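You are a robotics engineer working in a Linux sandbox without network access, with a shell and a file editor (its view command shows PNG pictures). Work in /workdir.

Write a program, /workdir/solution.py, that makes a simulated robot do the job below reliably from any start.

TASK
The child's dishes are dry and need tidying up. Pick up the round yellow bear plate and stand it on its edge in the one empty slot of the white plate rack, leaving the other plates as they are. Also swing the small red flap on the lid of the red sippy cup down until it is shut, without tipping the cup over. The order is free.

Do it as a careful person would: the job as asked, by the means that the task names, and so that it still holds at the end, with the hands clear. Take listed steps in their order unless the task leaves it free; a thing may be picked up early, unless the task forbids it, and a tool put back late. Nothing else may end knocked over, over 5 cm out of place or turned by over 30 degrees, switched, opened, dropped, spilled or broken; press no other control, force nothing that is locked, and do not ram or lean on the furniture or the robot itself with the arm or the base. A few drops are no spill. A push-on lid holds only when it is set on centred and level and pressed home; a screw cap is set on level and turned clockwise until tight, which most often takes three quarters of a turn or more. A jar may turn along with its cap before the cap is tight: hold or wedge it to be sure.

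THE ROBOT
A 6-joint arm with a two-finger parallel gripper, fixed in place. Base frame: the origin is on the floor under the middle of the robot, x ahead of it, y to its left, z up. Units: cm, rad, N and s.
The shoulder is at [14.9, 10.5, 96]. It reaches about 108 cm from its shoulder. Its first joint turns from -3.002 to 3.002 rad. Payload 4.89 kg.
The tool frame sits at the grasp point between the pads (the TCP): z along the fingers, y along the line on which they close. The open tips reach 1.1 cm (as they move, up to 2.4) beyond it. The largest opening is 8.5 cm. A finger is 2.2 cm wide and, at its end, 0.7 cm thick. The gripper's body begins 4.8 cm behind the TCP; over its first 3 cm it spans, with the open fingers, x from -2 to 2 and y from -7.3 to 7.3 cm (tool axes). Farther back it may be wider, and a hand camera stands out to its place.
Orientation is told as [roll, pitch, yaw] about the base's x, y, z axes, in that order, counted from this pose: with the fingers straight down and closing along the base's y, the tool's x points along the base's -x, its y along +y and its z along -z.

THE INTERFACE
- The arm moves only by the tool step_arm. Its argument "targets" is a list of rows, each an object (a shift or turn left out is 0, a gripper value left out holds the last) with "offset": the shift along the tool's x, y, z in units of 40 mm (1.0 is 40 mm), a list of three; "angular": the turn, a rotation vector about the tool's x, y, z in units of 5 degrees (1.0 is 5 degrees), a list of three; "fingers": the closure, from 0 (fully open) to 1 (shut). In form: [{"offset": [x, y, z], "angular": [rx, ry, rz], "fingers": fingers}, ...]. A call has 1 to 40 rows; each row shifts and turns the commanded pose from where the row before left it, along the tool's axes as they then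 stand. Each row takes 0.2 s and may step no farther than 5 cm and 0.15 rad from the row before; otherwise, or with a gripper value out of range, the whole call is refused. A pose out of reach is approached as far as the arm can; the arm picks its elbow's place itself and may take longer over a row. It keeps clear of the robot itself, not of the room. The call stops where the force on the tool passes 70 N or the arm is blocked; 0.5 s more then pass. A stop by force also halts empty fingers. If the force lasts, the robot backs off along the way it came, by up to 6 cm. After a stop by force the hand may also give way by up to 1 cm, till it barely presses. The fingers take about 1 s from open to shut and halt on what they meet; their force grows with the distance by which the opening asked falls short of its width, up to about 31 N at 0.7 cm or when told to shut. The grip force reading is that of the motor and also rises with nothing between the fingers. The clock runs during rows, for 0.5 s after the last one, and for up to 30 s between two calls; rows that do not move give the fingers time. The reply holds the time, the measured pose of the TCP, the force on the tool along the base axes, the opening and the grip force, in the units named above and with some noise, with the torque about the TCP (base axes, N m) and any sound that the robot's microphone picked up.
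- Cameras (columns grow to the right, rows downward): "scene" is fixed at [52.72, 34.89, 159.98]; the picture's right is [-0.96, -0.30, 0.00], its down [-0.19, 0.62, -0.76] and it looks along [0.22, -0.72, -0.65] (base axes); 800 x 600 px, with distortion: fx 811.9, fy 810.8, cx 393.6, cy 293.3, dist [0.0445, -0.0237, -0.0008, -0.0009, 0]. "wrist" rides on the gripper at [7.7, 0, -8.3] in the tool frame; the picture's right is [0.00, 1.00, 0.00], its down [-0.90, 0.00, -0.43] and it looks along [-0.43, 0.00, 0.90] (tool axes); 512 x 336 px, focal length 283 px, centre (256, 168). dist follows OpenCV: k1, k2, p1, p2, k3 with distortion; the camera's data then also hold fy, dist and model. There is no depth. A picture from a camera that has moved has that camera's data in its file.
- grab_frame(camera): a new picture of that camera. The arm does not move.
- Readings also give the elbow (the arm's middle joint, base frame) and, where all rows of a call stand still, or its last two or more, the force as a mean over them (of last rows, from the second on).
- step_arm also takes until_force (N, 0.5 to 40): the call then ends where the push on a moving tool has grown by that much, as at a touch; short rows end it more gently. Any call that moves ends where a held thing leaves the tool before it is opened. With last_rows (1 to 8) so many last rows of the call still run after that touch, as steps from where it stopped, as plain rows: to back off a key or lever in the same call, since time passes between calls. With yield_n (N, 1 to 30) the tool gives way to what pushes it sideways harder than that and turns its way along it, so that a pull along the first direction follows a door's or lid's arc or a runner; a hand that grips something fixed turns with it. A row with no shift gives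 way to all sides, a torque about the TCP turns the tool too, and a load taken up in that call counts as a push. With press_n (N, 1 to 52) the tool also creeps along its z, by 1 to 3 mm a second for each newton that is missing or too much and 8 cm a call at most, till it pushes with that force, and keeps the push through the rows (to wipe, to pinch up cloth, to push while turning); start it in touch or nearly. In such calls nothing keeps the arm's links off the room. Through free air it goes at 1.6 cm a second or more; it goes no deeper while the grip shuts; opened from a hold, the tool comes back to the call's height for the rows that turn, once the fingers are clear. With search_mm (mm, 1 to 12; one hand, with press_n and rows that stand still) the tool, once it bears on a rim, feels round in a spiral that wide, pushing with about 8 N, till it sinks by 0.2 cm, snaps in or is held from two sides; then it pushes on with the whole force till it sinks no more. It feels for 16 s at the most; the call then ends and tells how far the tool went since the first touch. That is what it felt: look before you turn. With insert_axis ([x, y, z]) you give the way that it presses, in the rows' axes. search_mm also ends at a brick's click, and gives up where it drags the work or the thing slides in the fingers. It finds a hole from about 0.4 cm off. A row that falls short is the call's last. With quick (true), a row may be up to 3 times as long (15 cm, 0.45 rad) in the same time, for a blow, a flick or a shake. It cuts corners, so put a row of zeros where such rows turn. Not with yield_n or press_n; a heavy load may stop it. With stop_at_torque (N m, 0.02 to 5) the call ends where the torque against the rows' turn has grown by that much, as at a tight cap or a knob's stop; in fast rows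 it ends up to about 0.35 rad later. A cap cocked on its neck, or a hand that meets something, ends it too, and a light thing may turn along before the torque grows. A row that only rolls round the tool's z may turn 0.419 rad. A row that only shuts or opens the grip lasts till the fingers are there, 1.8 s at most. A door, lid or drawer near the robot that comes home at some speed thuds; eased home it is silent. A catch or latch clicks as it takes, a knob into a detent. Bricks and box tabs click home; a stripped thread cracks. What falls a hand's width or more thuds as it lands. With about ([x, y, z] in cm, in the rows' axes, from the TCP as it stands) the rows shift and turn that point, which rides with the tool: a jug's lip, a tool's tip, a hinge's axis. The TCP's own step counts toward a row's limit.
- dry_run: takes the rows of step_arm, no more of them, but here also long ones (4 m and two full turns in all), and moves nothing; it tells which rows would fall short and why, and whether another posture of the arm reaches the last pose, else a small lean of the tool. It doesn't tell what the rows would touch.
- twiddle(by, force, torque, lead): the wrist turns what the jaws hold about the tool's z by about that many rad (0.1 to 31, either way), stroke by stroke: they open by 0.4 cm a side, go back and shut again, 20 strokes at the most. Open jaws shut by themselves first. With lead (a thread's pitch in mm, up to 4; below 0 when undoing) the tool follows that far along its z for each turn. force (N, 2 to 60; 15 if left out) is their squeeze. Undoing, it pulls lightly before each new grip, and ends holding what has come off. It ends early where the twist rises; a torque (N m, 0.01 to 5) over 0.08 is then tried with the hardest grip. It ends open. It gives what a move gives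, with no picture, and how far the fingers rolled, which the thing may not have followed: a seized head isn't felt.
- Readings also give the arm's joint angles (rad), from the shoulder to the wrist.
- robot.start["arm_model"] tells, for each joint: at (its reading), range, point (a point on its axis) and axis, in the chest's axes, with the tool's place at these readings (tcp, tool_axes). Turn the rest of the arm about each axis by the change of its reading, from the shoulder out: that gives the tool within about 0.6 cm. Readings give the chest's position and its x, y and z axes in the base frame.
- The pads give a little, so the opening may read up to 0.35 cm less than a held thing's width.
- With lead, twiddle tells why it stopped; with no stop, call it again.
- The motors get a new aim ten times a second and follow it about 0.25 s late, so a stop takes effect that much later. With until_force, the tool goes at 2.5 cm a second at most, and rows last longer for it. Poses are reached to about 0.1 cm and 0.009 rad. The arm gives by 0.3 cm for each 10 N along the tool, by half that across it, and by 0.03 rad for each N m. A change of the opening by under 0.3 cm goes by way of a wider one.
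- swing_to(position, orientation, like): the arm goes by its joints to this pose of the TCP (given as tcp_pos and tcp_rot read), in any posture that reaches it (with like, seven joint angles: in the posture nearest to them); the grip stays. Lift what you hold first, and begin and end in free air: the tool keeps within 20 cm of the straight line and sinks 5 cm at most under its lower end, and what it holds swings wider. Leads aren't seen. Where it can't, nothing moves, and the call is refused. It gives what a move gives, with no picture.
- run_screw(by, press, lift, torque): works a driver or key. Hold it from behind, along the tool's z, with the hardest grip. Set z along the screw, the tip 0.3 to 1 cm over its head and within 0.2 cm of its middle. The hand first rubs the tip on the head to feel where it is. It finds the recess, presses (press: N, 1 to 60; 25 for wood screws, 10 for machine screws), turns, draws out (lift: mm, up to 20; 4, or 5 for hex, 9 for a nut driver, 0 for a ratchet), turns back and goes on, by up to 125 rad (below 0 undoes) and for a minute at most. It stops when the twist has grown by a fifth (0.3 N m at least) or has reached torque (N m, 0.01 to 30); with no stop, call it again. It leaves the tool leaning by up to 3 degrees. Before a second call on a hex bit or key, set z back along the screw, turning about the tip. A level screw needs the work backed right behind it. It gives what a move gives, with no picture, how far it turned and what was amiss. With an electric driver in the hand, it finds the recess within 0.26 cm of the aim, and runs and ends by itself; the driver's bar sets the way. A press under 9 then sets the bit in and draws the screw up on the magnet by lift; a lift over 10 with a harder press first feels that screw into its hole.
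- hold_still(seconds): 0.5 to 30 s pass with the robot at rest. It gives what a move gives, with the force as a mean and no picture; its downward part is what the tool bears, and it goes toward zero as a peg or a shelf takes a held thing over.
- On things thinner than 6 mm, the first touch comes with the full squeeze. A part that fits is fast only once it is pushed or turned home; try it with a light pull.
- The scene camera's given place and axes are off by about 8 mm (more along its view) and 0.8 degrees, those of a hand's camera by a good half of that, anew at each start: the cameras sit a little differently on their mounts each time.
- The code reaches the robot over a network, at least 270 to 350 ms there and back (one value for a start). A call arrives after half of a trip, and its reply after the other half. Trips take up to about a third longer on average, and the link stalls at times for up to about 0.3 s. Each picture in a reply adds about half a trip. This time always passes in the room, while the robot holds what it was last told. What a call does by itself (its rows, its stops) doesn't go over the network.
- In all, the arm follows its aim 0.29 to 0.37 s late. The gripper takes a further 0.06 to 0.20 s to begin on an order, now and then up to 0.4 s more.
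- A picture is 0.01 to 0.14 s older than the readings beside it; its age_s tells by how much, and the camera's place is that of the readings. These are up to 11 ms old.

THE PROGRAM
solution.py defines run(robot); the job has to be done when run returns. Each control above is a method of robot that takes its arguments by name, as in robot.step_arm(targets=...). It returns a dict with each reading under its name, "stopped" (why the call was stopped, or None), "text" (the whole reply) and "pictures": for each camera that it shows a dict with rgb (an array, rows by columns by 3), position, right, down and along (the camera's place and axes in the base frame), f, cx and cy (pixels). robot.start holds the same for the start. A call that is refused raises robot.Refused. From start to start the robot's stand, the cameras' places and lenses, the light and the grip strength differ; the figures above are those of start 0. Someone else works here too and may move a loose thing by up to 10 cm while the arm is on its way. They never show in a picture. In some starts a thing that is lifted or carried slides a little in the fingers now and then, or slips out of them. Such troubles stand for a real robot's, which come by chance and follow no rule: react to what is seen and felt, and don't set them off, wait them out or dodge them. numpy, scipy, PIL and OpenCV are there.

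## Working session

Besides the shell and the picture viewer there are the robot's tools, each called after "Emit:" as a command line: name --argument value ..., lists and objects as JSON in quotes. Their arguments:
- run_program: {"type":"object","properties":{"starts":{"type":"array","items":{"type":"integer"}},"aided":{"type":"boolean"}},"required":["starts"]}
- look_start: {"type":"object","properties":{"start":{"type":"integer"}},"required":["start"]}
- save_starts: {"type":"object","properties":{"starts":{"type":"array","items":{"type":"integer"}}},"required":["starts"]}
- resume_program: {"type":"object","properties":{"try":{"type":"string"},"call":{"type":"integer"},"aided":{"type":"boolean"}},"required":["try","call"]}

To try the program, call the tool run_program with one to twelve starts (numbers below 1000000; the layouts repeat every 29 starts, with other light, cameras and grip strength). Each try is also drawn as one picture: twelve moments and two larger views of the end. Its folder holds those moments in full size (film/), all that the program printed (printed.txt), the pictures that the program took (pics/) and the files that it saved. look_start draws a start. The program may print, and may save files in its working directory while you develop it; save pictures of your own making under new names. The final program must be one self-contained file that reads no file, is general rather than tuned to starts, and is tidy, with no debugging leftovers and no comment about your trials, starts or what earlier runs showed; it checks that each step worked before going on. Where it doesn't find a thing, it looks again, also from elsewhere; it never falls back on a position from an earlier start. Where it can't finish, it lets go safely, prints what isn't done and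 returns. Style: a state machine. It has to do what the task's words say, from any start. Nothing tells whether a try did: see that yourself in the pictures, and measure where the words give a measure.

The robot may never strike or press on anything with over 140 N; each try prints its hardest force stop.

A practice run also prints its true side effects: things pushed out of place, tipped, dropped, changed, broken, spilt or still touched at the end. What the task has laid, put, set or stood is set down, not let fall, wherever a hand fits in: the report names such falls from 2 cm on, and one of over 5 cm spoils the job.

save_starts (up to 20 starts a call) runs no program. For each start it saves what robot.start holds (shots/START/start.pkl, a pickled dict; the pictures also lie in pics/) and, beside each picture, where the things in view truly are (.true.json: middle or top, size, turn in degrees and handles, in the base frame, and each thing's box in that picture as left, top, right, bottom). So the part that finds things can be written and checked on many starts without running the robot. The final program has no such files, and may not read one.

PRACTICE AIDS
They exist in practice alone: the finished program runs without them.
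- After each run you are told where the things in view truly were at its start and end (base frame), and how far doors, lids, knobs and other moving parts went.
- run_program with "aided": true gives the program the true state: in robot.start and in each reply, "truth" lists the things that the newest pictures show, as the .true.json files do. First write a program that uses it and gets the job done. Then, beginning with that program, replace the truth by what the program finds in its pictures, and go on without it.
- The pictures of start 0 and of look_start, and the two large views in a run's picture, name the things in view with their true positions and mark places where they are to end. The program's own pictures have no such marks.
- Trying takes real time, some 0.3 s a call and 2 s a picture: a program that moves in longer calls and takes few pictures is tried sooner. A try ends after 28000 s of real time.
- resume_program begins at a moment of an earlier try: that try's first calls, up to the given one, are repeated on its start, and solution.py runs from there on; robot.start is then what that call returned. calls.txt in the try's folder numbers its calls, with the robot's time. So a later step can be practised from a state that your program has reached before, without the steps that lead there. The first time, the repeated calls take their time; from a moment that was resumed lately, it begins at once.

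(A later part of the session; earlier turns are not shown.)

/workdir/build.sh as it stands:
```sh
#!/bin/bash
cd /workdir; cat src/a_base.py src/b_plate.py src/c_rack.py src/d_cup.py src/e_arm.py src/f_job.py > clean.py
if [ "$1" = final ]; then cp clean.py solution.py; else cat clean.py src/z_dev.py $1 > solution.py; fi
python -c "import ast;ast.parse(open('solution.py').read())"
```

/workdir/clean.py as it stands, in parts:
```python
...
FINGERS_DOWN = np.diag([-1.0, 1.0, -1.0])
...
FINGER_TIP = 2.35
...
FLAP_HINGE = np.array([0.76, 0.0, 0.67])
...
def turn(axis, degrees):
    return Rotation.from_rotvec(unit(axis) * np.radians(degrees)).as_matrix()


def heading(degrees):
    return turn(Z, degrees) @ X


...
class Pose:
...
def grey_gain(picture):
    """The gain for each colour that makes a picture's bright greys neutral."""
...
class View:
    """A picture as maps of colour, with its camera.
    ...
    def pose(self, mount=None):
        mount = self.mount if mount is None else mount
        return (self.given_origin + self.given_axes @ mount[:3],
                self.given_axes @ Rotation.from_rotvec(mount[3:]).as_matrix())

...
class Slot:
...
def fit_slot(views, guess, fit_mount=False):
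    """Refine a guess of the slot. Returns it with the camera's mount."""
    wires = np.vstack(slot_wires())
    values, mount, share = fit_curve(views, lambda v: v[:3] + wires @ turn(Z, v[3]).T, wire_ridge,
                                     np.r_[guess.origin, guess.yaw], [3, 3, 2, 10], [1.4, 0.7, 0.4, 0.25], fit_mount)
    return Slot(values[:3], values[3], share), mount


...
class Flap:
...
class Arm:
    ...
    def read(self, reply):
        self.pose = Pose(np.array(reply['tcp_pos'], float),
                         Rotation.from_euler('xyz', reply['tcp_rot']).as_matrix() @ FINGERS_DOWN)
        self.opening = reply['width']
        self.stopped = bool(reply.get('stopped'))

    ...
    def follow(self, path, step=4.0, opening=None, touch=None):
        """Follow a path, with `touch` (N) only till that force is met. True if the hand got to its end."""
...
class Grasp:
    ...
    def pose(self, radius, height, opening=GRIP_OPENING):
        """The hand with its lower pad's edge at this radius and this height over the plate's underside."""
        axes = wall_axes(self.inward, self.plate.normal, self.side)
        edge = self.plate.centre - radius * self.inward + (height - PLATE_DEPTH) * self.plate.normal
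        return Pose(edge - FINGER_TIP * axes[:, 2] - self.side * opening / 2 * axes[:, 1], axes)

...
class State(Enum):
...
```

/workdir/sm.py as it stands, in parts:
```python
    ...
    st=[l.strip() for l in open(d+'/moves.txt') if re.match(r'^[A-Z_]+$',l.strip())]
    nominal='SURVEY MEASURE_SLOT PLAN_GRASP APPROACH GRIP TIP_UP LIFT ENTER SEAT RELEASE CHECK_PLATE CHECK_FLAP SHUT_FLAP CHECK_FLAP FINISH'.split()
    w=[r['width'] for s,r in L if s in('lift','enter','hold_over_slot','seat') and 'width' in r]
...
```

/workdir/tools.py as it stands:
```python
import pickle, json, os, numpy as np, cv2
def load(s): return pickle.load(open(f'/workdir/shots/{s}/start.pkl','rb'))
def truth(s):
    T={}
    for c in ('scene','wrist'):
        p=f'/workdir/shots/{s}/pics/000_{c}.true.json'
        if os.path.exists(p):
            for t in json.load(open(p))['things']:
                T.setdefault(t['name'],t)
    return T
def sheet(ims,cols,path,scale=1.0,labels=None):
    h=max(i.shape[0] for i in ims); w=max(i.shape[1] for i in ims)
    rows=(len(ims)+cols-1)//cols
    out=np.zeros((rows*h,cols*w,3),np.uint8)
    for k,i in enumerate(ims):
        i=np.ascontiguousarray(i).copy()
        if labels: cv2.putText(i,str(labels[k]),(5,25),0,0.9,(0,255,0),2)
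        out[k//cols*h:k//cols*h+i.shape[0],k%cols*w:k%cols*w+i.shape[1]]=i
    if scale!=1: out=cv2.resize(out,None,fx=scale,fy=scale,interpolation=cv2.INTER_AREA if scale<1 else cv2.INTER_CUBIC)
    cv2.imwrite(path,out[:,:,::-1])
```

Emit:
run_program --starts '[62,65,68,64,67,66]' --aided true

```text
start 62: the program ran to its end; ended at 191 s after 91 calls; force stops 0; side effects: none; picture: runs/024_start62/film.png
truly, at the start (base frame, cm): yellow bear plate middle [94.0, -11.0, 89.9], turned -90.0 degrees; front plate rack slot top [79.7, -30.9, 89.7], turned -90.0 degrees; sippy cup flap middle [81.6, 2.4, 100.1], turned to 110.0 degrees (shut 0.0, open 120.0); sippy cup lid middle [81.8, 2.4, 95.1], turned -86.0 degrees; red sippy cup middle [81.8, 2.4, 93.2], turned -86.0 degrees; drying rack rod middle [87.3, 8.3, 88.4], turned to -0.0 degrees (shut -60.0, open 75.0); drying rack rod middle [87.3, 6.4, 88.4], turned to 0.0 degrees (shut -60.0, open 75.0); drying rack rod middle [87.3, 10.1, 88.4], turned to 0.0 degrees (shut -60.0, open 75.0); drying rack rod middle [87.3, 4.6, 88.4], turned to 0.0 degrees (shut -60.0, open 75.0); drying rack rod middle [87.3, 2.7, 88.4], turned to -0.0 degrees (shut -60.0, open 75.0); drying rack rod middle [87.3, 0.8, 88.4], turned to 0.0 degrees (shut -60.0, open 75.0); drying rack rod middle [87.3, -1.0, 88.4], turned to -0.0 degrees (shut -60.0, open 75.0); drying rack rod middle [87.3, -2.9, 88.4], turned to 0.0 degrees (shut -60.0, open 75.0); drying rack rod middle [87.3, -4.7, 88.4], turned to 0.0 degrees (shut -60.0, open 75.0); roll-up drying rack middle [87.3, -6.6, 88.4], turned -90.0 degrees
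truly, at the end (base frame, cm): yellow bear plate middle [80.2, -30.9, 98.9], turned 91.0 degrees; front plate rack slot top [79.7, -30.9, 89.7], turned -90.0 degrees; sippy cup flap middle [80.2, 2.2, 99.3], turned to -0.0 degrees (shut 0.0, open 120.0); sippy cup lid middle [81.8, 2.4, 95.1], turned -86.0 degrees; red sippy cup middle [81.8, 2.4, 93.2], turned -86.0 degrees; drying rack rod middle [87.3, 6.4, 88.4], turned to 0.0 degrees (shut -60.0, open 75.0); drying rack rod middle [87.3, 4.6, 88.4], turned to 0.0 degrees (shut -60.0, open 75.0); drying rack rod middle [87.3, 8.3, 88.4], turned to -0.0 degrees (shut -60.0, open 75.0); drying rack rod middle [87.3, 2.7, 88.4], turned to 0.0 degrees (shut -60.0, open 75.0); drying rack rod middle [87.3, 10.1, 88.4], turned to 0.0 degrees (shut -60.0, open 75.0); drying rack rod middle [87.3, 0.8, 88.4], turned to 0.0 degrees (shut -60.0, open 75.0); drying rack rod middle [87.3, -1.0, 88.4], turned to -0.0 degrees (shut -60.0, open 75.0); drying rack rod middle [87.3, -2.9, 88.4], turned to 0.0 degrees (shut -60.0, open 75.0); drying rack rod middle [87.3, -4.7, 88.4], turned to -0.0 degrees (shut -60.0, open 75.0); roll-up drying rack middle [87.3, -6.6, 88.4], turned -90.0 degrees; drying rack rod middle [87.3, -8.4, 88.4], turned to 0.0 degrees (shut -60.0, open 75.0)
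truly, parts that move: sippy cup flap turns from 0 (shut) to 120 (open) degrees: 110 at the start, -0 to 110.1 on the way, -0 at the end; drying rack rod turns from -60 (shut) to 75 (open) degrees: -0 at the start, -0 to -0 on the way, -0 at the end; drying rack rod turns from -60 (shut) to 75 (open) degrees: 0 at the start, 0 to 0 on the way, 0 at the end; drying rack rod turns from -60 (shut) to 75 (open) degrees: 0 at the start, 0 to 0 on the way, 0 at the end; drying rack rod turns from -60 (shut) to 75 (open) degrees: 0 at the start, 0 to 0 on the way, 0 at the end; drying rack rod turns from -60 (shut) to 75 (open) degrees: -0 at the start, -0 to -0 on the way, 0 at the end; drying rack rod turns from -60 (shut) to 75 (open) degrees: 0 at the start, 0 to 0 on the way, 0 at the end; drying rack rod turns from -60 (shut) to 75 (open) degrees: -0 at the start, -0 to -0 on the way, -0 at the end
The plate has slid in the fingers and is taken anew.
Done: the yellow plate stands in the rack and the sippy cup's flap is shut.

start 65: the program ran to its end; ended at 200 s after 92 calls; force stops 0; side effects: none; picture: runs/024_start65/film.png
truly, at the start (base frame, cm): 
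truly, at the end (base frame, cm): yellow bear plate middle [80.1, -30.9, 98.8], turned 88.0 degrees; front plate rack slot top [79.7, -30.9, 89.7], turned -90.0 degrees; sippy cup flap middle [80.2, 2.4, 99.3], turned to -0.0 degrees (shut 0.0, open 120.0); sippy cup lid middle [81.8, 2.5, 95.1], turned -85.0 degrees; red sippy cup middle [81.8, 2.5, 93.2], turned -85.0 degrees; drying rack rod middle [87.3, 6.4, 88.4], turned to 0.0 degrees (shut -60.0, open 75.0); drying rack rod middle [87.3, 4.6, 88.4], turned to -0.0 degrees (shut -60.0, open 75.0); drying rack rod middle [87.3, 8.3, 88.4], turned to -0.0 degrees (shut -60.0, open 75.0); drying rack rod middle [87.3, 2.7, 88.4], turned to 0.0 degrees (shut -60.0, open 75.0); drying rack rod middle [87.3, 10.1, 88.4], turned to 0.0 degrees (shut -60.0, open 75.0); drying rack rod middle [87.3, 0.9, 88.4], turned to 0.0 degrees (shut -60.0, open 75.0); drying rack rod middle [87.3, -1.0, 88.4], turned to -0.0 degrees (shut -60.0, open 75.0); drying rack rod middle [87.3, -2.9, 88.4], turned to 0.0 degrees (shut -60.0, open 75.0); drying rack rod middle [87.3, -4.7, 88.4], turned to -0.0 degrees (shut -60.0, open 75.0); roll-up drying rack middle [87.3, -6.6, 88.4], turned -90.0 degrees; drying rack rod middle [87.3, -8.4, 88.4], turned to 0.0 degrees (shut -60.0, open 75.0)
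truly, parts that move: sippy cup flap turns from 0 (shut) to 120 (open) degrees: 110 at the start, -0 to 110.1 on the way, -0 at the end; drying rack rod turns from -60 (shut) to 75 (open) degrees: -0 at the start, -0 to -0 on the way, -0 at the end; drying rack rod turns from -60 (shut) to 75 (open) degrees: 0 at the start, 0 to 0 on the way, 0 at the end; drying rack rod turns from -60 (shut) to 75 (open) degrees: 0 at the start, 0 to 0.1 on the way, 0 at the end; drying rack rod turns from -60 (shut) to 75 (open) degrees: -0 at the start, -0 to -0 on the way, 0 at the end; drying rack rod turns from -60 (shut) to 75 (open) degrees: 0 at the start, 0 to 0 on the way, 0 at the end; drying rack rod turns from -60 (shut) to 75 (open) degrees: 0 at the start, 0 to 0 on the way, -0 at the end; drying rack rod turns from -60 (shut) to 75 (open) degrees: -0 at the start, -0 to -0 on the way, -0 at the end
Done: the yellow plate stands in the rack and the sippy cup's flap is shut.

start 68: the program ran to its end; ended at 208 s after 97 calls; force stops 0; side effects: none; picture: runs/024_start68/film.png
truly, at the start (base frame, cm): yellow bear plate middle [94.0, -11.0, 89.9], turned -90.0 degrees; front plate rack slot top [79.7, -30.9, 89.7], turned -90.0 degrees; sippy cup flap middle [81.6, 2.4, 100.1], turned to 110.0 degrees (shut 0.0, open 120.0); sippy cup lid middle [81.8, 2.4, 95.1], turned -86.0 degrees; red sippy cup middle [81.8, 2.4, 93.2], turned -86.0 degrees
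truly, at the end (base frame, cm): yellow bear plate middle [80.2, -30.9, 98.8], turned 88.0 degrees; front plate rack slot top [79.7, -30.9, 89.7], turned -90.0 degrees; sippy cup flap middle [80.1, 2.2, 99.3], turned to -0.0 degrees (shut 0.0, open 120.0); sippy cup lid middle [81.7, 2.2, 95.1], turned -89.0 degrees; red sippy cup middle [81.7, 2.2, 93.2], turned -89.0 degrees; drying rack rod middle [87.3, 4.6, 88.4], turned to 0.0 degrees (shut -60.0, open 75.0); drying rack rod middle [87.3, 6.4, 88.4], turned to -0.0 degrees (shut -60.0, open 75.0); drying rack rod middle [87.3, 2.7, 88.4], turned to -0.0 degrees (shut -60.0, open 75.0); drying rack rod middle [87.3, 8.3, 88.4], turned to -0.0 degrees (shut -60.0, open 75.0); drying rack rod middle [87.3, 0.9, 88.4], turned to -0.0 degrees (shut -60.0, open 75.0); drying rack rod middle [87.3, 10.1, 88.4], turned to 0.0 degrees (shut -60.0, open 75.0); drying rack rod middle [87.3, -1.0, 88.4], turned to -0.0 degrees (shut -60.0, open 75.0); drying rack rod middle [87.3, -2.9, 88.4], turned to -0.0 degrees (shut -60.0, open 75.0); drying rack rod middle [87.3, -4.7, 88.4], turned to 0.0 degrees (shut -60.0, open 75.0); roll-up drying rack middle [87.3, -6.6, 88.4], turned -90.0 degrees; drying rack rod middle [87.3, -8.4, 88.4], turned to -0.0 degrees (shut -60.0, open 75.0)
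truly, parts that move: sippy cup flap turns from 0 (shut) to 120 (open) degrees: 110 at the start, -0 to 110.1 on the way, -0 at the end; drying rack rod turns from -60 (shut) to 75 (open) degrees: 0 at the start, 0 to 0 on the way, 0 at the end; drying rack rod turns from -60 (shut) to 75 (open) degrees: -0 at the start, -0 to -0 on the way, 0 at the end; drying rack rod turns from -60 (shut) to 75 (open) degrees: -0 at the start, -0 to -0 on the way, -0 at the end; drying rack rod turns from -60 (shut) to 75 (open) degrees: 0 at the start, -0.1 to 0.1 on the way, -0 at the end; drying rack rod turns from -60 (shut) to 75 (open) degrees: -0 at the start, -0.1 to -0 on the way, -0 at the end; drying rack rod turns from -60 (shut) to 75 (open) degrees: 0 at the start, 0 to 0 on the way, -0 at the end; drying rack rod turns from -60 (shut) to 75 (open) degrees: 0 at the start, 0 to 0 on the way, 0 at the end
Done: the yellow plate stands in the rack and the sippy cup's flap is shut.

start 64: the program ran to its end; ended at 214 s after 99 calls; force stops 0; side effects: none; picture: runs/024_start64/film.png
truly, at the start (base frame, cm): yellow bear plate middle [89.0, -16.0, 89.9], turned -90.0 degrees; front plate rack slot top [74.7, -35.9, 89.7], turned -90.0 degrees; sippy cup flap middle [76.6, -2.6, 100.1], turned to 110.0 degrees (shut 0.0, open 120.0); sippy cup lid middle [76.8, -2.6, 95.1], turned -86.0 degrees; red sippy cup middle [76.8, -2.6, 93.2], turned -86.0 degrees; tap spout middle [93.5, 14.1, 116.5], turned to 0.0 degrees (shut -35.0, open 75.0); drying rack rod middle [82.3, 5.1, 88.4], turned to 0.0 degrees (shut -60.0, open 75.0); drying rack rod middle [82.3, 3.3, 88.4], turned to -0.0 degrees (shut -60.0, open 75.0); drying rack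 rod middle [82.3, 1.4, 88.4], turned to 0.0 degrees (shut -60.0, open 75.0); drying rack rod middle [82.3, -0.4, 88.4], turned to 0.0 degrees (shut -60.0, open 75.0); drying rack rod middle [82.3, -2.3, 88.4], turned to -0.0 degrees (shut -60.0, open 75.0)
truly, at the end (base frame, cm): yellow bear plate middle [75.1, -35.9, 98.8], turned 90.0 degrees; front plate rack slot top [74.7, -35.9, 89.7], turned -90.0 degrees; sippy cup flap middle [75.0, -2.3, 99.3], turned to -0.0 degrees (shut 0.0, open 120.0); sippy cup lid middle [76.6, -2.5, 95.1], turned -96.0 degrees; red sippy cup middle [76.6, -2.5, 93.2], turned -96.0 degrees; tap spout middle [93.5, 14.1, 116.5], turned to 0.0 degrees (shut -35.0, open 75.0); drying rack rod middle [82.3, 1.4, 88.4], turned to 0.0 degrees (shut -60.0, open 75.0); drying rack rod middle [82.3, -0.5, 88.4], turned to -0.0 degrees (shut -60.0, open 75.0); drying rack rod middle [82.3, 3.3, 88.4], turned to -0.0 degrees (shut -60.0, open 75.0); drying rack rod middle [82.3, -2.3, 88.4], turned to 0.0 degrees (shut -60.0, open 75.0); drying rack rod middle [82.3, 5.1, 88.4], turned to 0.0 degrees (shut -60.0, open 75.0); drying rack rod middle [82.3, -4.2, 88.4], turned to 0.0 degrees (shut -60.0, open 75.0); drying rack rod middle [82.3, -6.0, 88.4], turned to -0.0 degrees (shut -60.0, open 75.0); drying rack rod middle [82.3, -7.9, 88.4], turned to 0.0 degrees (shut -60.0, open 75.0); drying rack rod middle [82.3, -9.7, 88.4], turned to -0.0 degrees (shut -60.0, open 75.0); roll-up drying rack middle [82.3, -11.6, 88.4], turned -90.0 degrees
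truly, parts that move: sippy cup flap turns from 0 (shut) to 120 (open) degrees: 110 at the start, -0 to 110.1 on the way, -0 at the end; tap spout turns from -35 (shut) to 75 (open) degrees: 0 at the start, 0 to 0 on the way, 0 at the end; drying rack rod turns from -60 (shut) to 75 (open) degrees: 0 at the start, 0 to 0 on the way, 0 at the end; drying rack rod turns from -60 (shut) to 75 (open) degrees: -0 at the start, -0 to -0 on the way, -0 at the end; drying rack rod turns from -60 (shut) to 75 (open) degrees: 0 at the start, 0 to 0 on the way, 0 at the end; drying rack rod turns from -60 (shut) to 75 (open) degrees: 0 at the start, 0 to 0 on the way, -0 at the end; drying rack rod turns from -60 (shut) to 75 (open) degrees: -0 at the start, -0 to -0 on the way, 0 at the end; drying rack rod turns from -60 (shut) to 75 (open) degrees: 0 at the start, 0 to 0 on the way, 0 at the end
Done: the yellow plate stands in the rack and the sippy cup's flap is shut.

start 67: the program ran to its end; ended at 196 s after 92 calls; force stops 0; side effects: sippy cup was pushed out of place; picture: runs/024_start67/film.png
truly, at the start (base frame, cm): yellow bear plate middle [89.0, -16.0, 89.9], turned -90.0 degrees; front plate rack slot top [74.7, -35.9, 89.7], turned -90.0 degrees; sippy cup flap middle [76.6, -2.6, 100.1], turned to 110.0 degrees (shut 0.0, open 120.0); sippy cup lid middle [76.8, -2.6, 95.1], turned -86.0 degrees; red sippy cup middle [76.8, -2.6, 93.2], turned -86.0 degrees
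truly, at the end (base frame, cm): yellow bear plate middle [75.0, -35.9, 98.8], turned 86.0 degrees; front plate rack slot top [74.7, -35.9, 89.7], turned -90.0 degrees; sippy cup flap middle [73.7, -0.7, 99.3], turned to -0.0 degrees (shut 0.0, open 120.0); sippy cup lid middle [73.1, -2.2, 95.1], turned 157.0 degrees; red sippy cup middle [73.1, -2.2, 93.2], turned 157.0 degrees; tap spout middle [93.5, 14.1, 116.5], turned to 0.0 degrees (shut -35.0, open 75.0); drying rack rod middle [82.3, 1.4, 88.4], turned to 0.0 degrees (shut -60.0, open 75.0); drying rack rod middle [82.3, -0.4, 88.4], turned to -0.0 degrees (shut -60.0, open 75.0); drying rack rod middle [82.3, 3.3, 88.4], turned to -0.0 degrees (shut -60.0, open 75.0); drying rack rod middle [82.3, -2.3, 88.4], turned to 0.0 degrees (shut -60.0, open 75.0); drying rack rod middle [82.3, 5.1, 88.4], turned to 0.0 degrees (shut -60.0, open 75.0); drying rack rod middle [82.3, -4.2, 88.4], turned to 0.0 degrees (shut -60.0, open 75.0); drying rack rod middle [82.3, -6.0, 88.4], turned to -0.0 degrees (shut -60.0, open 75.0); drying rack rod middle [82.3, -7.9, 88.4], turned to 0.0 degrees (shut -60.0, open 75.0); drying rack rod middle [82.3, -9.7, 88.4], turned to -0.0 degrees (shut -60.0, open 75.0); roll-up drying rack middle [82.3, -11.6, 88.4], turned -90.0 degrees
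truly, parts that move: sippy cup flap turns from 0 (shut) to 120 (open) degrees: 110 at the start, -0 to 110.1 on the way, -0 at the end; drying rack rod turns from -60 (shut) to 75 (open) degrees: -0 at the start, -0 to -0 on the way, 0 at the end; drying rack rod turns from -60 (shut) to 75 (open) degrees: 0 at the start, 0 to 0 on the way, -0 at the end; drying rack rod turns from -60 (shut) to 75 (open) degrees: 0 at the start, 0 to 0 on the way, -0 at the end; drying rack rod turns from -60 (shut) to 75 (open) degrees: -0 at the start, -0 to -0 on the way, 0 at the end; drying rack rod turns from -60 (shut) to 75 (open) degrees: 0 at the start, 0 to 0 on the way, -0 at the end; drying rack rod turns from -60 (shut) to 75 (open) degrees: 0 at the start, 0 to 0 on the way, 0 at the end; drying rack rod turns from -60 (shut) to 75 (open) degrees: -0 at the start, -0 to -0 on the way, -0 at the end
Done: the yellow plate stands in the rack and the sippy cup's flap is shut.

start 66: the program ran to its end; ended at 262 s after 118 calls; force stops 0; side effects: sippy cup was pushed out of place; picture: runs/024_start66/film.png
truly, at the start (base frame, cm): yellow bear plate middle [84.0, -11.0, 89.9], turned -90.0 degrees; front plate rack slot top [69.7, -30.9, 89.7], turned -90.0 degrees; sippy cup flap middle [71.6, 2.4, 100.1], turned to 110.0 degrees (shut 0.0, open 120.0); syrup pump middle [22.0, -70.1, 96.7], slid to -0.0 (shut 0.0, open 1.4)
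truly, at the end (base frame, cm): yellow bear plate middle [70.1, -31.0, 98.9], turned 35.0 degrees; front plate rack slot top [69.7, -30.9, 89.7], turned -90.0 degrees; sippy cup flap middle [77.2, 6.3, 99.4], turned to 5.0 degrees (shut 0.0, open 120.0); sippy cup lid middle [77.5, 7.9, 95.1], turned -10.0 degrees; tap spout middle [88.5, 19.1, 116.5], turned to 0.0 degrees (shut -35.0, open 75.0); red sippy cup middle [77.5, 7.9, 93.2], turned -10.0 degrees; drying rack rod middle [77.3, 10.1, 88.4], turned to 0.0 degrees (shut -60.0, open 75.0); drying rack rod middle [77.3, 8.3, 88.4], turned to -0.0 degrees (shut -60.0, open 75.0); drying rack rod middle [77.3, 6.4, 88.4], turned to 0.0 degrees (shut -60.0, open 75.0); drying rack rod middle [77.3, 4.6, 88.4], turned to -0.0 degrees (shut -60.0, open 75.0); drying rack rod middle [77.3, 2.7, 88.4], turned to 0.0 degrees (shut -60.0, open 75.0); tap lever middle [89.3, 12.9, 97.3], turned to 0.0 degrees (shut 0.0, open 28.0); drying rack rod middle [77.3, 0.9, 88.4], turned to -0.0 degrees (shut -60.0, open 75.0); drying rack rod middle [77.3, -1.0, 88.4], turned to 0.0 degrees (shut -60.0, open 75.0); drying rack rod middle [77.3, -2.9, 88.4], turned to -0.0 degrees (shut -60.0, open 75.0); drying rack rod middle [77.3, -4.7, 88.4], turned to 0.0 degrees (shut -60.0, open 75.0)
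truly, parts that move: sippy cup flap turns from 0 (shut) to 120 (open) degrees: 110 at the start, 5 to 110.1 on the way, 5 at the end; syrup pump slides from 0 (shut) to 14 (open) mm: -0 at the start, -0 to -0 on the way, -0 at the end; drying rack rod turns from -60 (shut) to 75 (open) degrees: -0 at the start, -0.1 to -0 on the way, -0 at the end; drying rack rod turns from -60 (shut) to 75 (open) degrees: 0 at the start, 0 to 0.1 on the way, 0 at the end; drying rack rod turns from -60 (shut) to 75 (open) degrees: 0 at the start, 0 to 0.1 on the way, -0 at the end; drying rack rod turns from -60 (shut) to 75 (open) degrees: -0 at the start, -0.1 to -0 on the way, 0 at the end; drying rack rod turns from -60 (shut) to 75 (open) degrees: 0 at the start, 0 to 0 on the way, -0 at the end; drying rack rod turns from -60 (shut) to 75 (open) degrees: 0 at the start, -0.2 to 0 on the way, 0 at the end
Done: the yellow plate stands in the rack and the sippy cup's flap is shut.
```

```bash
cd /workdir; python sm.py 024 | sed -e 's/SURVEY MEASURE_SLOT PLAN_GRASP APPROACH GRIP TIP_UP/[take]/g'; for s in 65 68 64 67 66; do echo == $s; grep -e '^[A-Z_]*$' -e 'TRUTH yellow' -e 'TRUTH sippy cup lid' runs/024_start$s/moves.txt | sed -e 's/ *TRUTH yellow bear plate/P/; s/ *TRUTH sippy cup lid/C/; s/ None//g' | tr '\n' ' ' | tr -s ' ' | sed -e 's/^.*PUT_BACK/PUT_BACK/; s/^.*TIP_UP P[^A-Z]*LIFT WITHDRAW SURVEY P \[7/W/' | cut -c1-900; echo; done
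```

```text
024_start62 [take] PUT_BACK WITHDRAW [take] LIFT ENTER SEAT RELEASE CHECK_PLATE CHECK_FLAP SHUT_FLAP CHECK_FLAP FINISH rel [8.0, 7.8, 8.0, 7.9, 8.6, None] seat [109.07] Fmax 8 tilt 85 ['(-6, 1, 6)'] []
024_start64 [take] PUT_BACK WITHDRAW [take] LIFT ENTER SEAT RELEASE CHECK_PLATE CHECK_FLAP SHUT_FLAP CHECK_FLAP FINISH rel [8.1, 8.1, 8.1, 8.1, 9.4, None] seat [109.62] Fmax 6 tilt 85 ['(0, 1, 6)'] []
024_start65 [take] PUT_BACK WITHDRAW [take] LIFT ENTER SEAT RELEASE CHECK_PLATE CHECK_FLAP SHUT_FLAP CHECK_FLAP FINISH rel [7.7, 7.7, 8.4, 8.3, 8.3, None] seat [108.95] Fmax 6 tilt 84 ['(12, -1, 6)'] []
024_start66 [take] WITHDRAW [take] LIFT ENTER SEAT RELEASE CHECK_PLATE CHECK_FLAP CHECK_FLAP SHUT_FLAP CHECK_FLAP SHUT_FLAP CHECK_FLAP SHUT_FLAP CHECK_FLAP FINISH rel [8.0, 7.9, 8.3, 8.2, 8.4, None] seat [108.96] Fmax 8 tilt 85 ['(0, 1, 6)'] []
024_start67 [take] WITHDRAW [take] LIFT ENTER SEAT RELEASE CHECK_PLATE CHECK_FLAP SHUT_FLAP CHECK_FLAP FINISH rel [7.9, 7.9, 7.9, 7.9, 8.8, None] seat [109.69] Fmax 6 tilt 83 ['(18, 1, 6)'] []
024_start68 [take] PUT_BACK WITHDRAW [take] LIFT ENTER SEAT RELEASE CHECK_PLATE CHECK_FLAP SHUT_FLAP CHECK_FLAP FINISH rel [7.9, 7.8, 7.8, 7.7, 7.9, None] seat [108.39] Fmax 6 tilt 85 ['(24, 1, 6)'] []
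== 65
PUT_BACK P [ 89.2 -10.6 95.6] -96.0 50 WITHDRAW SURVEY P [ 98.2 -11.1 89.9] -94.0 0 MEASURE_SLOT PLAN_GRASP APPROACH GRIP P [ 99.5 -10.9 89.9] -93.0 0 TIP_UP P [88.9 -9.9 95.5] -89.0 49 LIFT P [ 79.4 -11.2 104.7] 90.0 91 ENTER SEAT RELEASE CHECK_PLATE CHECK_FLAP P [ 80.1 -30.9 98.8] 88.0 84 SHUT_FLAP CHECK_FLAP FINISH 

== 68
PUT_BACK P [89.4 -3.7 95.7] -96.0 49 P [94.4 -4.1 93.6] -95.0 21 P [94.6 -4.1 94.1] -94.0 19 WITHDRAW SURVEY P [93.9 -4. 89.9] -93.0 0 MEASURE_SLOT PLAN_GRASP APPROACH GRIP P [94.6 -3.6 89.9] -92.0 0 TIP_UP P [89.9 -4.9 95.1] -84.0 47 C [80.6 3. 95.5] -88.0 12 LIFT P [ 79.4 -11.6 105. ] 90.0 90 C [81.7 2.2 95.1] -89.0 0 ENTER SEAT RELEASE CHECK_PLATE CHECK_FLAP P [ 80.2 -30.9 98.8] 88.0 85 SHUT_FLAP CHECK_FLAP FINISH 

== 64
PUT_BACK P [ 79.7 -15.9 96. ] -96.0 50 P [ 82.9 -16.4 92.7] -95.0 11 WITHDRAW SURVEY P [ 83.1 -15.8 89.9] -94.0 0 C [76.6 -2.5 95.1] -96.0 0 MEASURE_SLOT PLAN_GRASP APPROACH GRIP P [ 84.4 -15.6 90.1] -93.0 1 TIP_UP P [ 80.1 -15.5 95.3] -90.0 48 LIFT P [ 75.3 -16.4 103.8] 93.0 90 ENTER SEAT RELEASE CHECK_PLATE CHECK_FLAP P [ 75.1 -35.9 98.8] 90.0 85 SHUT_FLAP CHECK_FLAP FINISH 

== 67
SURVEY P [ 89. -16. 89.9] -90.0 0 C [76.8 -2.6 95.1] -86.0 0 MEASURE_SLOT PLAN_GRASP APPROACH GRIP P [ 90. -16.3 90. ] -91.0 1 TIP_UP P [ 85.9 -16.1 95.2] -96.0 47 WITHDRAW SURVEY P [ 79.7 -15. 89.9] -100.0 0 C [73.1 -2.2 95.1] 157.0 0 MEASURE_SLOT PLAN_GRASP APPROACH GRIP P [ 80.6 -14.6 90. ] -99.0 1 TIP_UP P [ 76.7 -15.6 95.2] -90.0 48 LIFT P [ 74.9 -16.4 104.2] 91.0 90 ENTER SEAT RELEASE CHECK_PLATE CHECK_FLAP P [ 75. -35.9 98.8] 86.0 83 SHUT_FLAP CHECK_FLAP FINISH 

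== 66
SURVEY P [ 84. -11. 89.9] -90.0 0 C [71.8 2.4 95.1] -86.0 0 MEASURE_SLOT PLAN_GRASP APPROACH GRIP P [ 84.9 -11.2 89.9] -91.0 0 TIP_UP P [ 80.9 -11. 95.2] -95.0 48 WITHDRAW SURVEY P [68.6 -4.6 89.9] -178.0 0 C [77.5 8.1 95.1] -9.0 0 MEASURE_SLOT PLAN_GRASP APPROACH GRIP P [70. -4.5 89.9] -178.0 0 TIP_UP P [65.7 -4.4 95.3] -177.0 48 LIFT P [ 69.7 -11.6 104.7] 108.0 91 ENTER SEAT RELEASE CHECK_PLATE CHECK_FLAP P [ 70.1 -31. 98.9] 35.0 85 CHECK_FLAP SHUT_FLAP CHECK_FLAP SHUT_FLAP CHECK_FLAP C [77.5 7.9 95.1] -10.0 0 SHUT_FLAP CHECK_FLAP FINISH 
```

View /workdir/runs/024_start66/film.png

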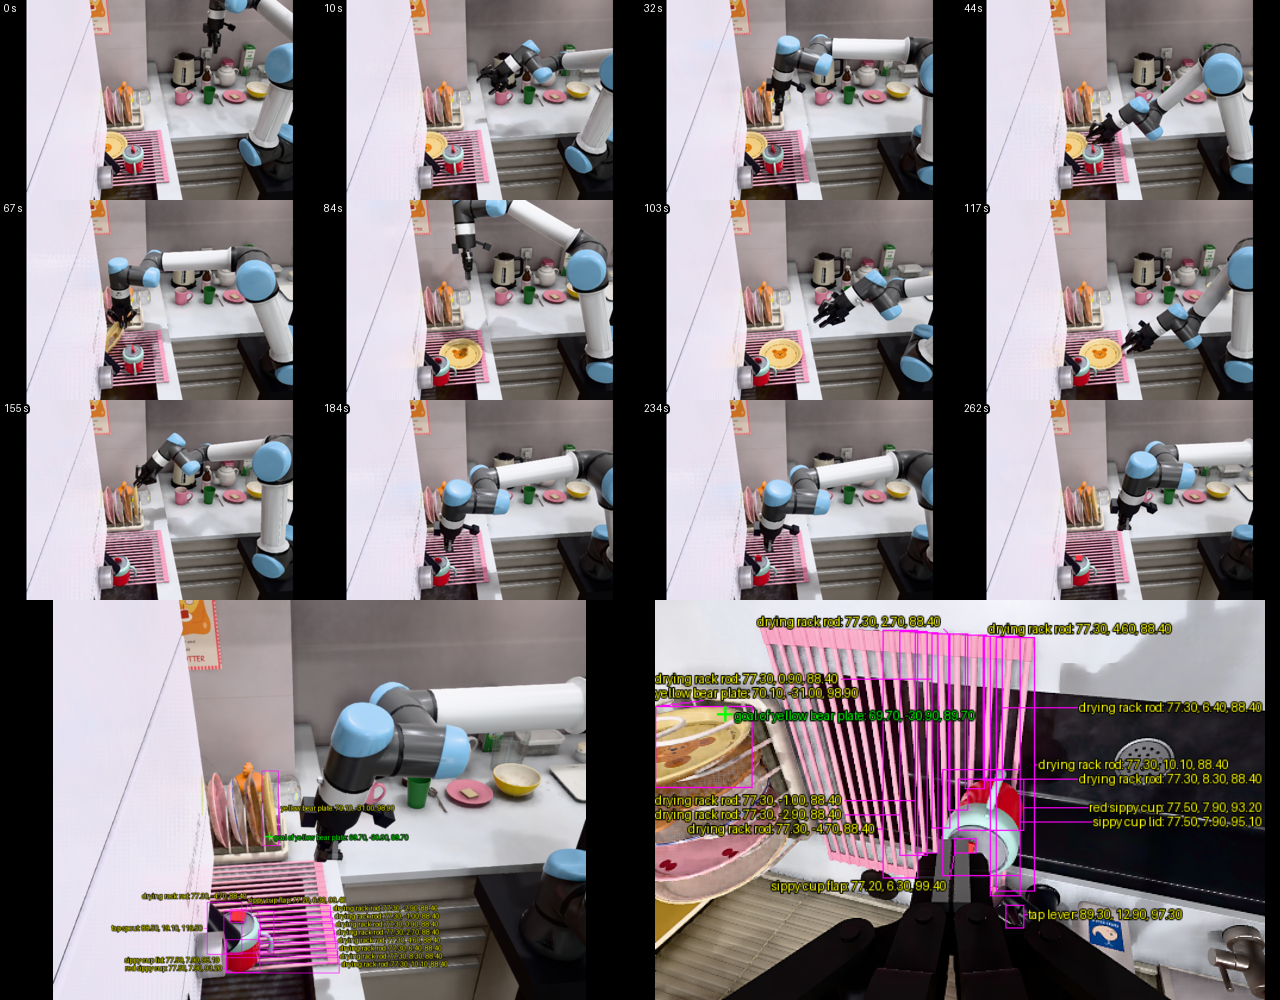

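```bash
cd /workdir; sed -n '/^CHECK_FLAP/,$p' runs/024_start66/moves.txt | sed -e 's/np.float64//g; s/array//g; s/plate .*cup/cup/; s/stopped in row \([0-9]*\): the force on the tool changed by as much/STOP\1/' | grep -v -e ' pic ' -e 'dry every' | cut -c1-150; python - <<'E'
import pickle,glob,re
vals=[]
for f in sorted(glob.glob('runs/01[6-9]*/moves.txt')+glob.glob('runs/02*/moves.txt')):
    m=re.findall(r"-> FINISH.*flap \[ *([-\d.]+) +([-\d.]+) *\]",open(f).read())
    if m: vals.append(float(m[0][1]))
print(sorted(vals))
E
```

```text
CHECK_FLAP
   77 16  [77.78, 5.53, 110.32] F [0.4, -0.4, -0.4] w 0.0 t 174.0   
      TRUTH yellow bear plate [ 70.1 -31.   98.9] 35.0 85 None
   79 8  [77.59, 12.9, 107.18] F [0.7, 0.0, -0.1] w 0.0 t 177.2   
   -> CHECK_FLAP cpu 0.3 cup (([77.49,  8.07, 98.84]), 172, (0.89)) flap None grasp (0, 1, 6)
CHECK_FLAP
   81 8  [73.49, 3.61, 113.23] F [-0.3, 0.9, -0.8] w 0.0 t 180.7   
   83 8  [73.41, 11.11, 110.06] F [0.3, -0.2, -0.3] w 0.0 t 183.9   
   -> SHUT_FLAP cpu 0.5 cup (([77.48,  8.09, 98.81]), 168, (0.92)) flap [259.19 113.04] grasp (0, 1, 6)
SHUT_FLAP
   86 16  [77.95, 10.85, 108.42] F [-0.6, -1.1, -0.7] w 0.0 t 189.6   
   88 11 3 [77.95, 10.71, 103.0] F [0.6, -0.1, -0.1] w 0.0 t 193.5   
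   89 9 3 [77.08, 6.26, 102.86] F [1.1, 0.2, 0.3] w 0.0 t 196.4   
   90 9 6 [77.08, 6.13, 101.88] F [-0.2, 0.3, 0.8] w 0.0 t 199.2 STOP9 a  
   91 4  [76.97, 6.18, 108.14] F [-1.1, 0.1, -1.3] w 0.0 t 201.1   
   -> CHECK_FLAP cpu 0.1 cup (([77.48,  8.09, 98.81]), 168, (0.92)) flap [259.19 113.04] grasp (0, 1, 6)
CHECK_FLAP
   92 16  [73.58, 3.42, 113.3] F [1.1, 0.6, -0.8] w 0.0 t 205.3   
      TRUTH sippy cup flap [ 77.5   7.6 100.1] None None 93.3
   94 8  [73.41, 11.26, 110.14] F [-0.1, 0.5, 0.0] w 0.0 t 208.6   
   -> SHUT_FLAP cpu 0.6 cup (([77.5 ,  8.08, 98.83]), 168, (0.92)) flap [260.61  93.57] grasp (0, 1, 6)
SHUT_FLAP
   97 16  [77.94, 10.78, 108.3] F [-0.1, -0.5, 0.4] w 0.0 t 214.5   
   99 11 3 [77.96, 10.84, 103.0] F [0.0, -0.8, 1.0] w 0.0 t 218.3   
   100 10 3 [77.23, 6.26, 103.01] F [-0.6, -0.2, 0.2] w 0.0 t 221.4   
   101 9 6 [77.12, 6.14, 101.86] F [-0.3, -0.6, 0.3] w 0.0 t 224.2 STOP9 a  
   102 4  [77.19, 6.16, 108.3] F [-0.9, 0.6, -0.1] w 0.0 t 226.1   
   -> CHECK_FLAP cpu 0.1 cup (([77.5 ,  8.08, 98.83]), 168, (0.92)) flap [260.61  93.57] grasp (0, 1, 6)
CHECK_FLAP
   103 16  [73.35, 3.48, 113.18] F [0.0, 0.6, 0.3] w 0.0 t 230.4   
      TRUTH sippy cup flap [ 77.4   7.3 100.2] None None 82.5
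      TRUTH sippy cup lid [77.5  7.9 95.1] -10.0 0 None
   105 8  [73.48, 11.2, 110.13] F [0.1, 0.2, 0.5] w 0.0 t 233.7   
   -> SHUT_FLAP cpu 0.6 cup (([77.47,  7.9 , 98.84]), 168, (0.9)) flap [259.18  83.42] grasp (0, 1, 6)
SHUT_FLAP
   108 16  [77.95, 10.53, 108.3] F [0.3, 0.6, 0.5] w 0.0 t 239.4   
   110 11 3 [77.82, 10.62, 103.1] F [0.1, -0.6, -0.2] w 0.0 t 243.4   
   111 10 3 [77.03, 6.0, 103.04] F [-0.1, -0.1, 0.6] w 0.0 t 246.4   
   112 9 6 [77.03, 5.91, 102.02] F [0.2, -0.2, 0.7] w 0.0 t 249.2 STOP9 a  
   113 4  [77.04, 5.99, 108.36] F [-0.9, -0.5, 1.2] w 0.0 t 251.0   
   -> CHECK_FLAP cpu 0.1 cup (([77.47,  7.9 , 98.84]), 168, (0.9)) flap [259.18  83.42] grasp (0, 1, 6)
CHECK_FLAP
   114 16  [73.53, 3.21, 113.1] F [0.0, -0.5, 0.7] w 0.0 t 255.2   
      TRUTH sippy cup flap [77.2  6.3 99.4] None None 5.0
   116 8  [73.46, 11.1, 110.26] F [0.1, -0.7, -0.6] w 0.0 t 258.4   
   -> FINISH cpu 0.7 cup (([77.41,  7.88, 98.93]), 168, (0.9)) flap [259.75  -1.26] grasp (0, 1, 6)
FINISH
   118 5  [61.36, 11.13, 118.14] F [-0.1, -0.5, 0.3] w 0.0 t 261.6   
   -> None cpu 0.0 cup (([77.41,  7.88, 98.93]), 168, (0.9)) flap [259.75  -1.26] grasp (0, 1, 6)
[-9.69, -5.75, -5.4, -5.4, -4.18, -3.76, -3.75, -3.62, -3.46, -3.17, -3.16, -3.15, -3.06, -2.92, -2.74, -2.56, -2.33, -2.3, -2.24, -2.14, -2.11, -2.11, -1.92, -1.85, -1.82, -1.8, -1.75, -1.7, -1.6, -1.53, -1.51, -1.46, -1.4, -1.34, -1.29, -1.26, -0.88, -0.83, -0.5, -0.31, 0.04, 0.08, 0.1, 0.13, 0.21, 0.41, 0.97, 2.74]
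```

```bash
cd /workdir; grep -n "" runs/024_start66/calls.txt | sed -n 80,92p | cut -c1-110; cat > tmp/mount.py <<'E'
import sys
exec(open('/workdir/clean.py').read())
import pickle
d=sys.argv[1]
L=pickle.load(open(d+'/log.pkl','rb'))
W=[(s,r['pictures']['wrist']) for s,r in L if 'wrist' in r.get('pictures',{}) and 'tcp_pos' not in r] or [(s,r['pictures']['wrist']) for s,r in L if 'wrist' in r.get('pictures',{})]
g=grey_gain(W[0][1]); sl=[p for s,p in W if s=='measure_slot'][:3]
k=int(d.split('start')[1])%29; k={21:1,22:2,23:1,24:2,25:1,26:2,27:1,28:2}.get(k,k%3); sh=np.array([[0,0,0],[5,5,0],[-5,5,0]][k],float)
print(fit_slot([View(p,g,np.zeros(6)) for p in sl],Slot(np.array([74.7,-35.9,88])+sh,0),True)[1].round(4).tolist(), g.round(3).tolist())
E
python tmp/mount.py runs/024_start66
```

```text
80:80 177.7 s grab_frame
81:81 180.7 s step_arm
82:82 181.1 s grab_frame
83:83 183.9 s step_arm
84:84 184.2 s grab_frame
85:85 185.3 s dry_run
86:86 189.6 s step_arm
87:87 190.0 s grab_frame
88:88 193.5 s step_arm
89:89 196.4 s step_arm
90:90 199.2 s step_arm
91:91 201.1 s step_arm
92:92 205.3 s step_arm
[0.2072, 0.0435, -0.8582, 0.0031, 0.0014, -0.003] [0.9940000176429749, 1.0069999694824219, 0.996999979019165]
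```

```bash
cd /workdir; cat > x4.py <<'E'

def prepare(job):
    arm = job.arm
    flap = Flap(np.array([77.48, 8.09, 98.81]) + turn(Z, 259.2) @ FLAP_HINGE, 259.2, 113)
    def angle(tag):
        rep = job.robot.grab_frame(camera='wrist')
        t = [t['now'] for t in rep['truth'] if t['name'] == 'sippy cup flap']
        if not t: t = [t['now'] for t in job.robot.grab_frame(camera='scene')['truth'] if t['name'] == 'sippy cup flap']
        tip = (arm.pose.at + FINGER_TIP * arm.pose.axes[:, 2] - flap.hinge) @ turn(Z, flap.yaw)
        last = [r for s, r in job.robot.log if 'contact_force' in r][-1]
        print(tag, 'tip', tip, 'angle', t, 'F', np.array(last['contact_force']) @ turn(Z, flap.yaw), last.get('heard'), arm.stopped, file=out)
    out = open('exp.txt', 'w', buffering=1)
    def survey():
        axes = turn(Z, (flap.yaw + 90) % 180 - 90) @ FINGERS_DOWN
        base = flap.hinge - FINGER_TIP * axes[:, 2]
        P = lambda a, h: Pose(base + a * heading(flap.yaw) + h * Z, axes)
        arm.follow([P(-3.4, 1.25)], step=0.5, touch=3); angle('behind')
        for a in (-1.5, -0.5, 0.2, 0.7, 1.15): arm.follow([P(a, 1.2)], step=0.5, touch=3); angle('sweep')
        for t in (0.15, 0.3, 0.45, 0.6, 1.0): arm.follow([P(1.15 + 0.3 * t, 1.2 - 1.7 * t)], step=0.2, touch=6); angle('press')
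        for h in (0.5, 1, 2, 4): arm.follow([P(1.4, h)], step=2); angle('lift')
        return State.FINISH
    job.survey = survey; job.finish = lambda: None
E
./build.sh x4.py
```

```text
(no output)
```

Emit:
resume_program --try "024_start66" --call 86 --aided true

```text
start 66: the program ran to its end; ended at 222 s after 30 calls; force stops 0; side effects: sippy cup was pushed out of place; picture: runs/025_start66/film.png
truly, at the start (base frame, cm): yellow bear plate middle [84.0, -11.0, 89.9], turned -90.0 degrees; front plate rack slot top [69.7, -30.9, 89.7], turned -90.0 degrees; sippy cup flap middle [71.6, 2.4, 100.1], turned to 110.0 degrees (shut 0.0, open 120.0); syrup pump middle [22.0, -70.1, 96.7], slid to -0.0 (shut 0.0, open 1.4)
truly, at the end (base frame, cm): yellow bear plate middle [70.1, -31.0, 98.9], turned 35.0 degrees; sippy cup flap middle [77.4, 7.4, 100.2], turned to 81.8 degrees (shut 0.0, open 120.0); sippy cup lid middle [77.5, 8.0, 95.1], turned -10.0 degrees; red sippy cup middle [77.5, 8.0, 93.2], turned -10.0 degrees; tap lever middle [89.3, 12.9, 97.3], turned to 0.0 degrees (shut 0.0, open 28.0); drying rack rod middle [77.3, 6.4, 88.4], turned to 0.0 degrees (shut -60.0, open 75.0); drying rack rod middle [77.3, 4.6, 88.4], turned to -0.0 degrees (shut -60.0, open 75.0); drying rack rod middle [77.3, 8.3, 88.4], turned to 0.0 degrees (shut -60.0, open 75.0); drying rack rod middle [77.3, 2.7, 88.4], turned to 0.0 degrees (shut -60.0, open 75.0); drying rack rod middle [77.3, 10.1, 88.4], turned to -0.0 degrees (shut -60.0, open 75.0); drying rack rod middle [77.3, 0.9, 88.4], turned to -0.0 degrees (shut -60.0, open 75.0); drying rack rod middle [77.3, -1.0, 88.4], turned to 0.0 degrees (shut -60.0,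 open 75.0); tap temperature knob middle [91.3, 11.3, 93.7], turned to 35.0 degrees (shut -10.0, open 80.0); drying rack rod middle [77.3, -2.9, 88.4], turned to 0.0 degrees (shut -60.0, open 75.0); tap spout middle [88.5, 19.1, 116.5], turned to 0.0 degrees (shut -35.0, open 75.0); drying rack rod middle [77.3, -4.7, 88.4], turned to -0.0 degrees (shut -60.0, open 75.0)
truly, parts that move: sippy cup flap turns from 0 (shut) to 120 (open) degrees: 110 at the start, 81.8 to 110.1 on the way, 81.8 at the end; syrup pump slides from 0 (shut) to 14 (open) mm: -0 at the start, -0 to -0 on the way, -0 at the end; drying rack rod turns from -60 (shut) to 75 (open) degrees: -0 at the start, -0.1 to -0 on the way, -0 at the end; drying rack rod turns from -60 (shut) to 75 (open) degrees: 0 at the start, 0 to 0.1 on the way, 0 at the end; drying rack rod turns from -60 (shut) to 75 (open) degrees: 0 at the start, 0 to 0.1 on the way, -0 at the end; drying rack rod turns from -60 (shut) to 75 (open) degrees: -0 at the start, -0.1 to -0 on the way, 0 at the end; drying rack rod turns from -60 (shut) to 75 (open) degrees: 0 at the start, 0 to 0 on the way, -0 at the end; drying rack rod turns from -60 (shut) to 75 (open) degrees: 0 at the start, -0.2 to 0 on the way, 0 at the end
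```

```bash
cd /workdir; d=$(ls -d runs/* | tail -1); echo $d; cat $d/exp.txt; ls $d/pics | grep png | tr '\n' ' '
```

```text
runs/025_start66
behind tip [-3.4   0.05  1.31] angle [110.1] F [-0.23  0.67  0.2 ] None False
sweep tip [-1.57 -0.07  1.1 ] angle [98.7] F [-0.37  0.34  1.6 ] None False
sweep tip [-0.43  0.09  1.17] angle [89.0] F [-0.51 -0.51  0.1 ] None False
sweep tip [ 0.21 -0.01  1.17] angle [89.0] F [-0.18 -0.14  0.8 ] None False
sweep tip [0.68 0.04 1.2 ] angle [88.9] F [-0.25  0.77 -0.3 ] None False
sweep tip [1.23 0.02 1.2 ] angle [88.8] F [-0.67 -0.23  0.  ] None False
press tip [1.07 0.04 1.  ] angle [88.6] F [0.28 0.15 0.2 ] None False
press tip [ 1.28 -0.04  0.68] angle [88.5] F [ 0.05 -0.8   0.1 ] None False
press tip [ 1.24 -0.05  0.46] angle [88.5] F [-0.1  -0.02 -0.4 ] None False
press tip [ 1.42 -0.03  0.17] angle [88.5] F [-0.22  1.18  0.3 ] None False
press tip [ 1.36 -0.03  0.07] angle [88.4] F [ 0.13 -0.69  0.4 ] None True
lift tip [1.44 0.07 0.46] angle [88.4] F [ 0.31 -0.04  0.5 ] None False
lift tip [1.44 0.04 1.  ] angle [88.3] F [-0.88  0.34  0.3 ] None False
lift tip [ 1.34 -0.06  2.05] angle [82.3] F [ 0.53 -0.1  -0.1 ] None False
lift tip [1.33 0.06 3.92] angle [81.8] F [-0.4  -0.58 -0.1 ] None False
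113_wrist.png 116_wrist.png 118_wrist.png 120_wrist.png 122_wrist.png 124_wrist.png 126_wrist.png 129_wrist.png 131_wrist.png 133_wrist.png 135_wrist.png 137_wrist.png 139_wrist.png 142_wrist.png 144_wrist.png 
```

```bash
cd /workdir; python - <<'E'
import cv2,numpy as np
from tools import sheet
ns=('113','116','118','120','124','135')
ims=[cv2.imread(f'runs/025_start66/pics/{n}_wrist.png')[130:290,176:336,::-1] for n in ns]
sheet(ims,3,'tmp/v1.png',3.0)
E
```

```text
(no output)
```

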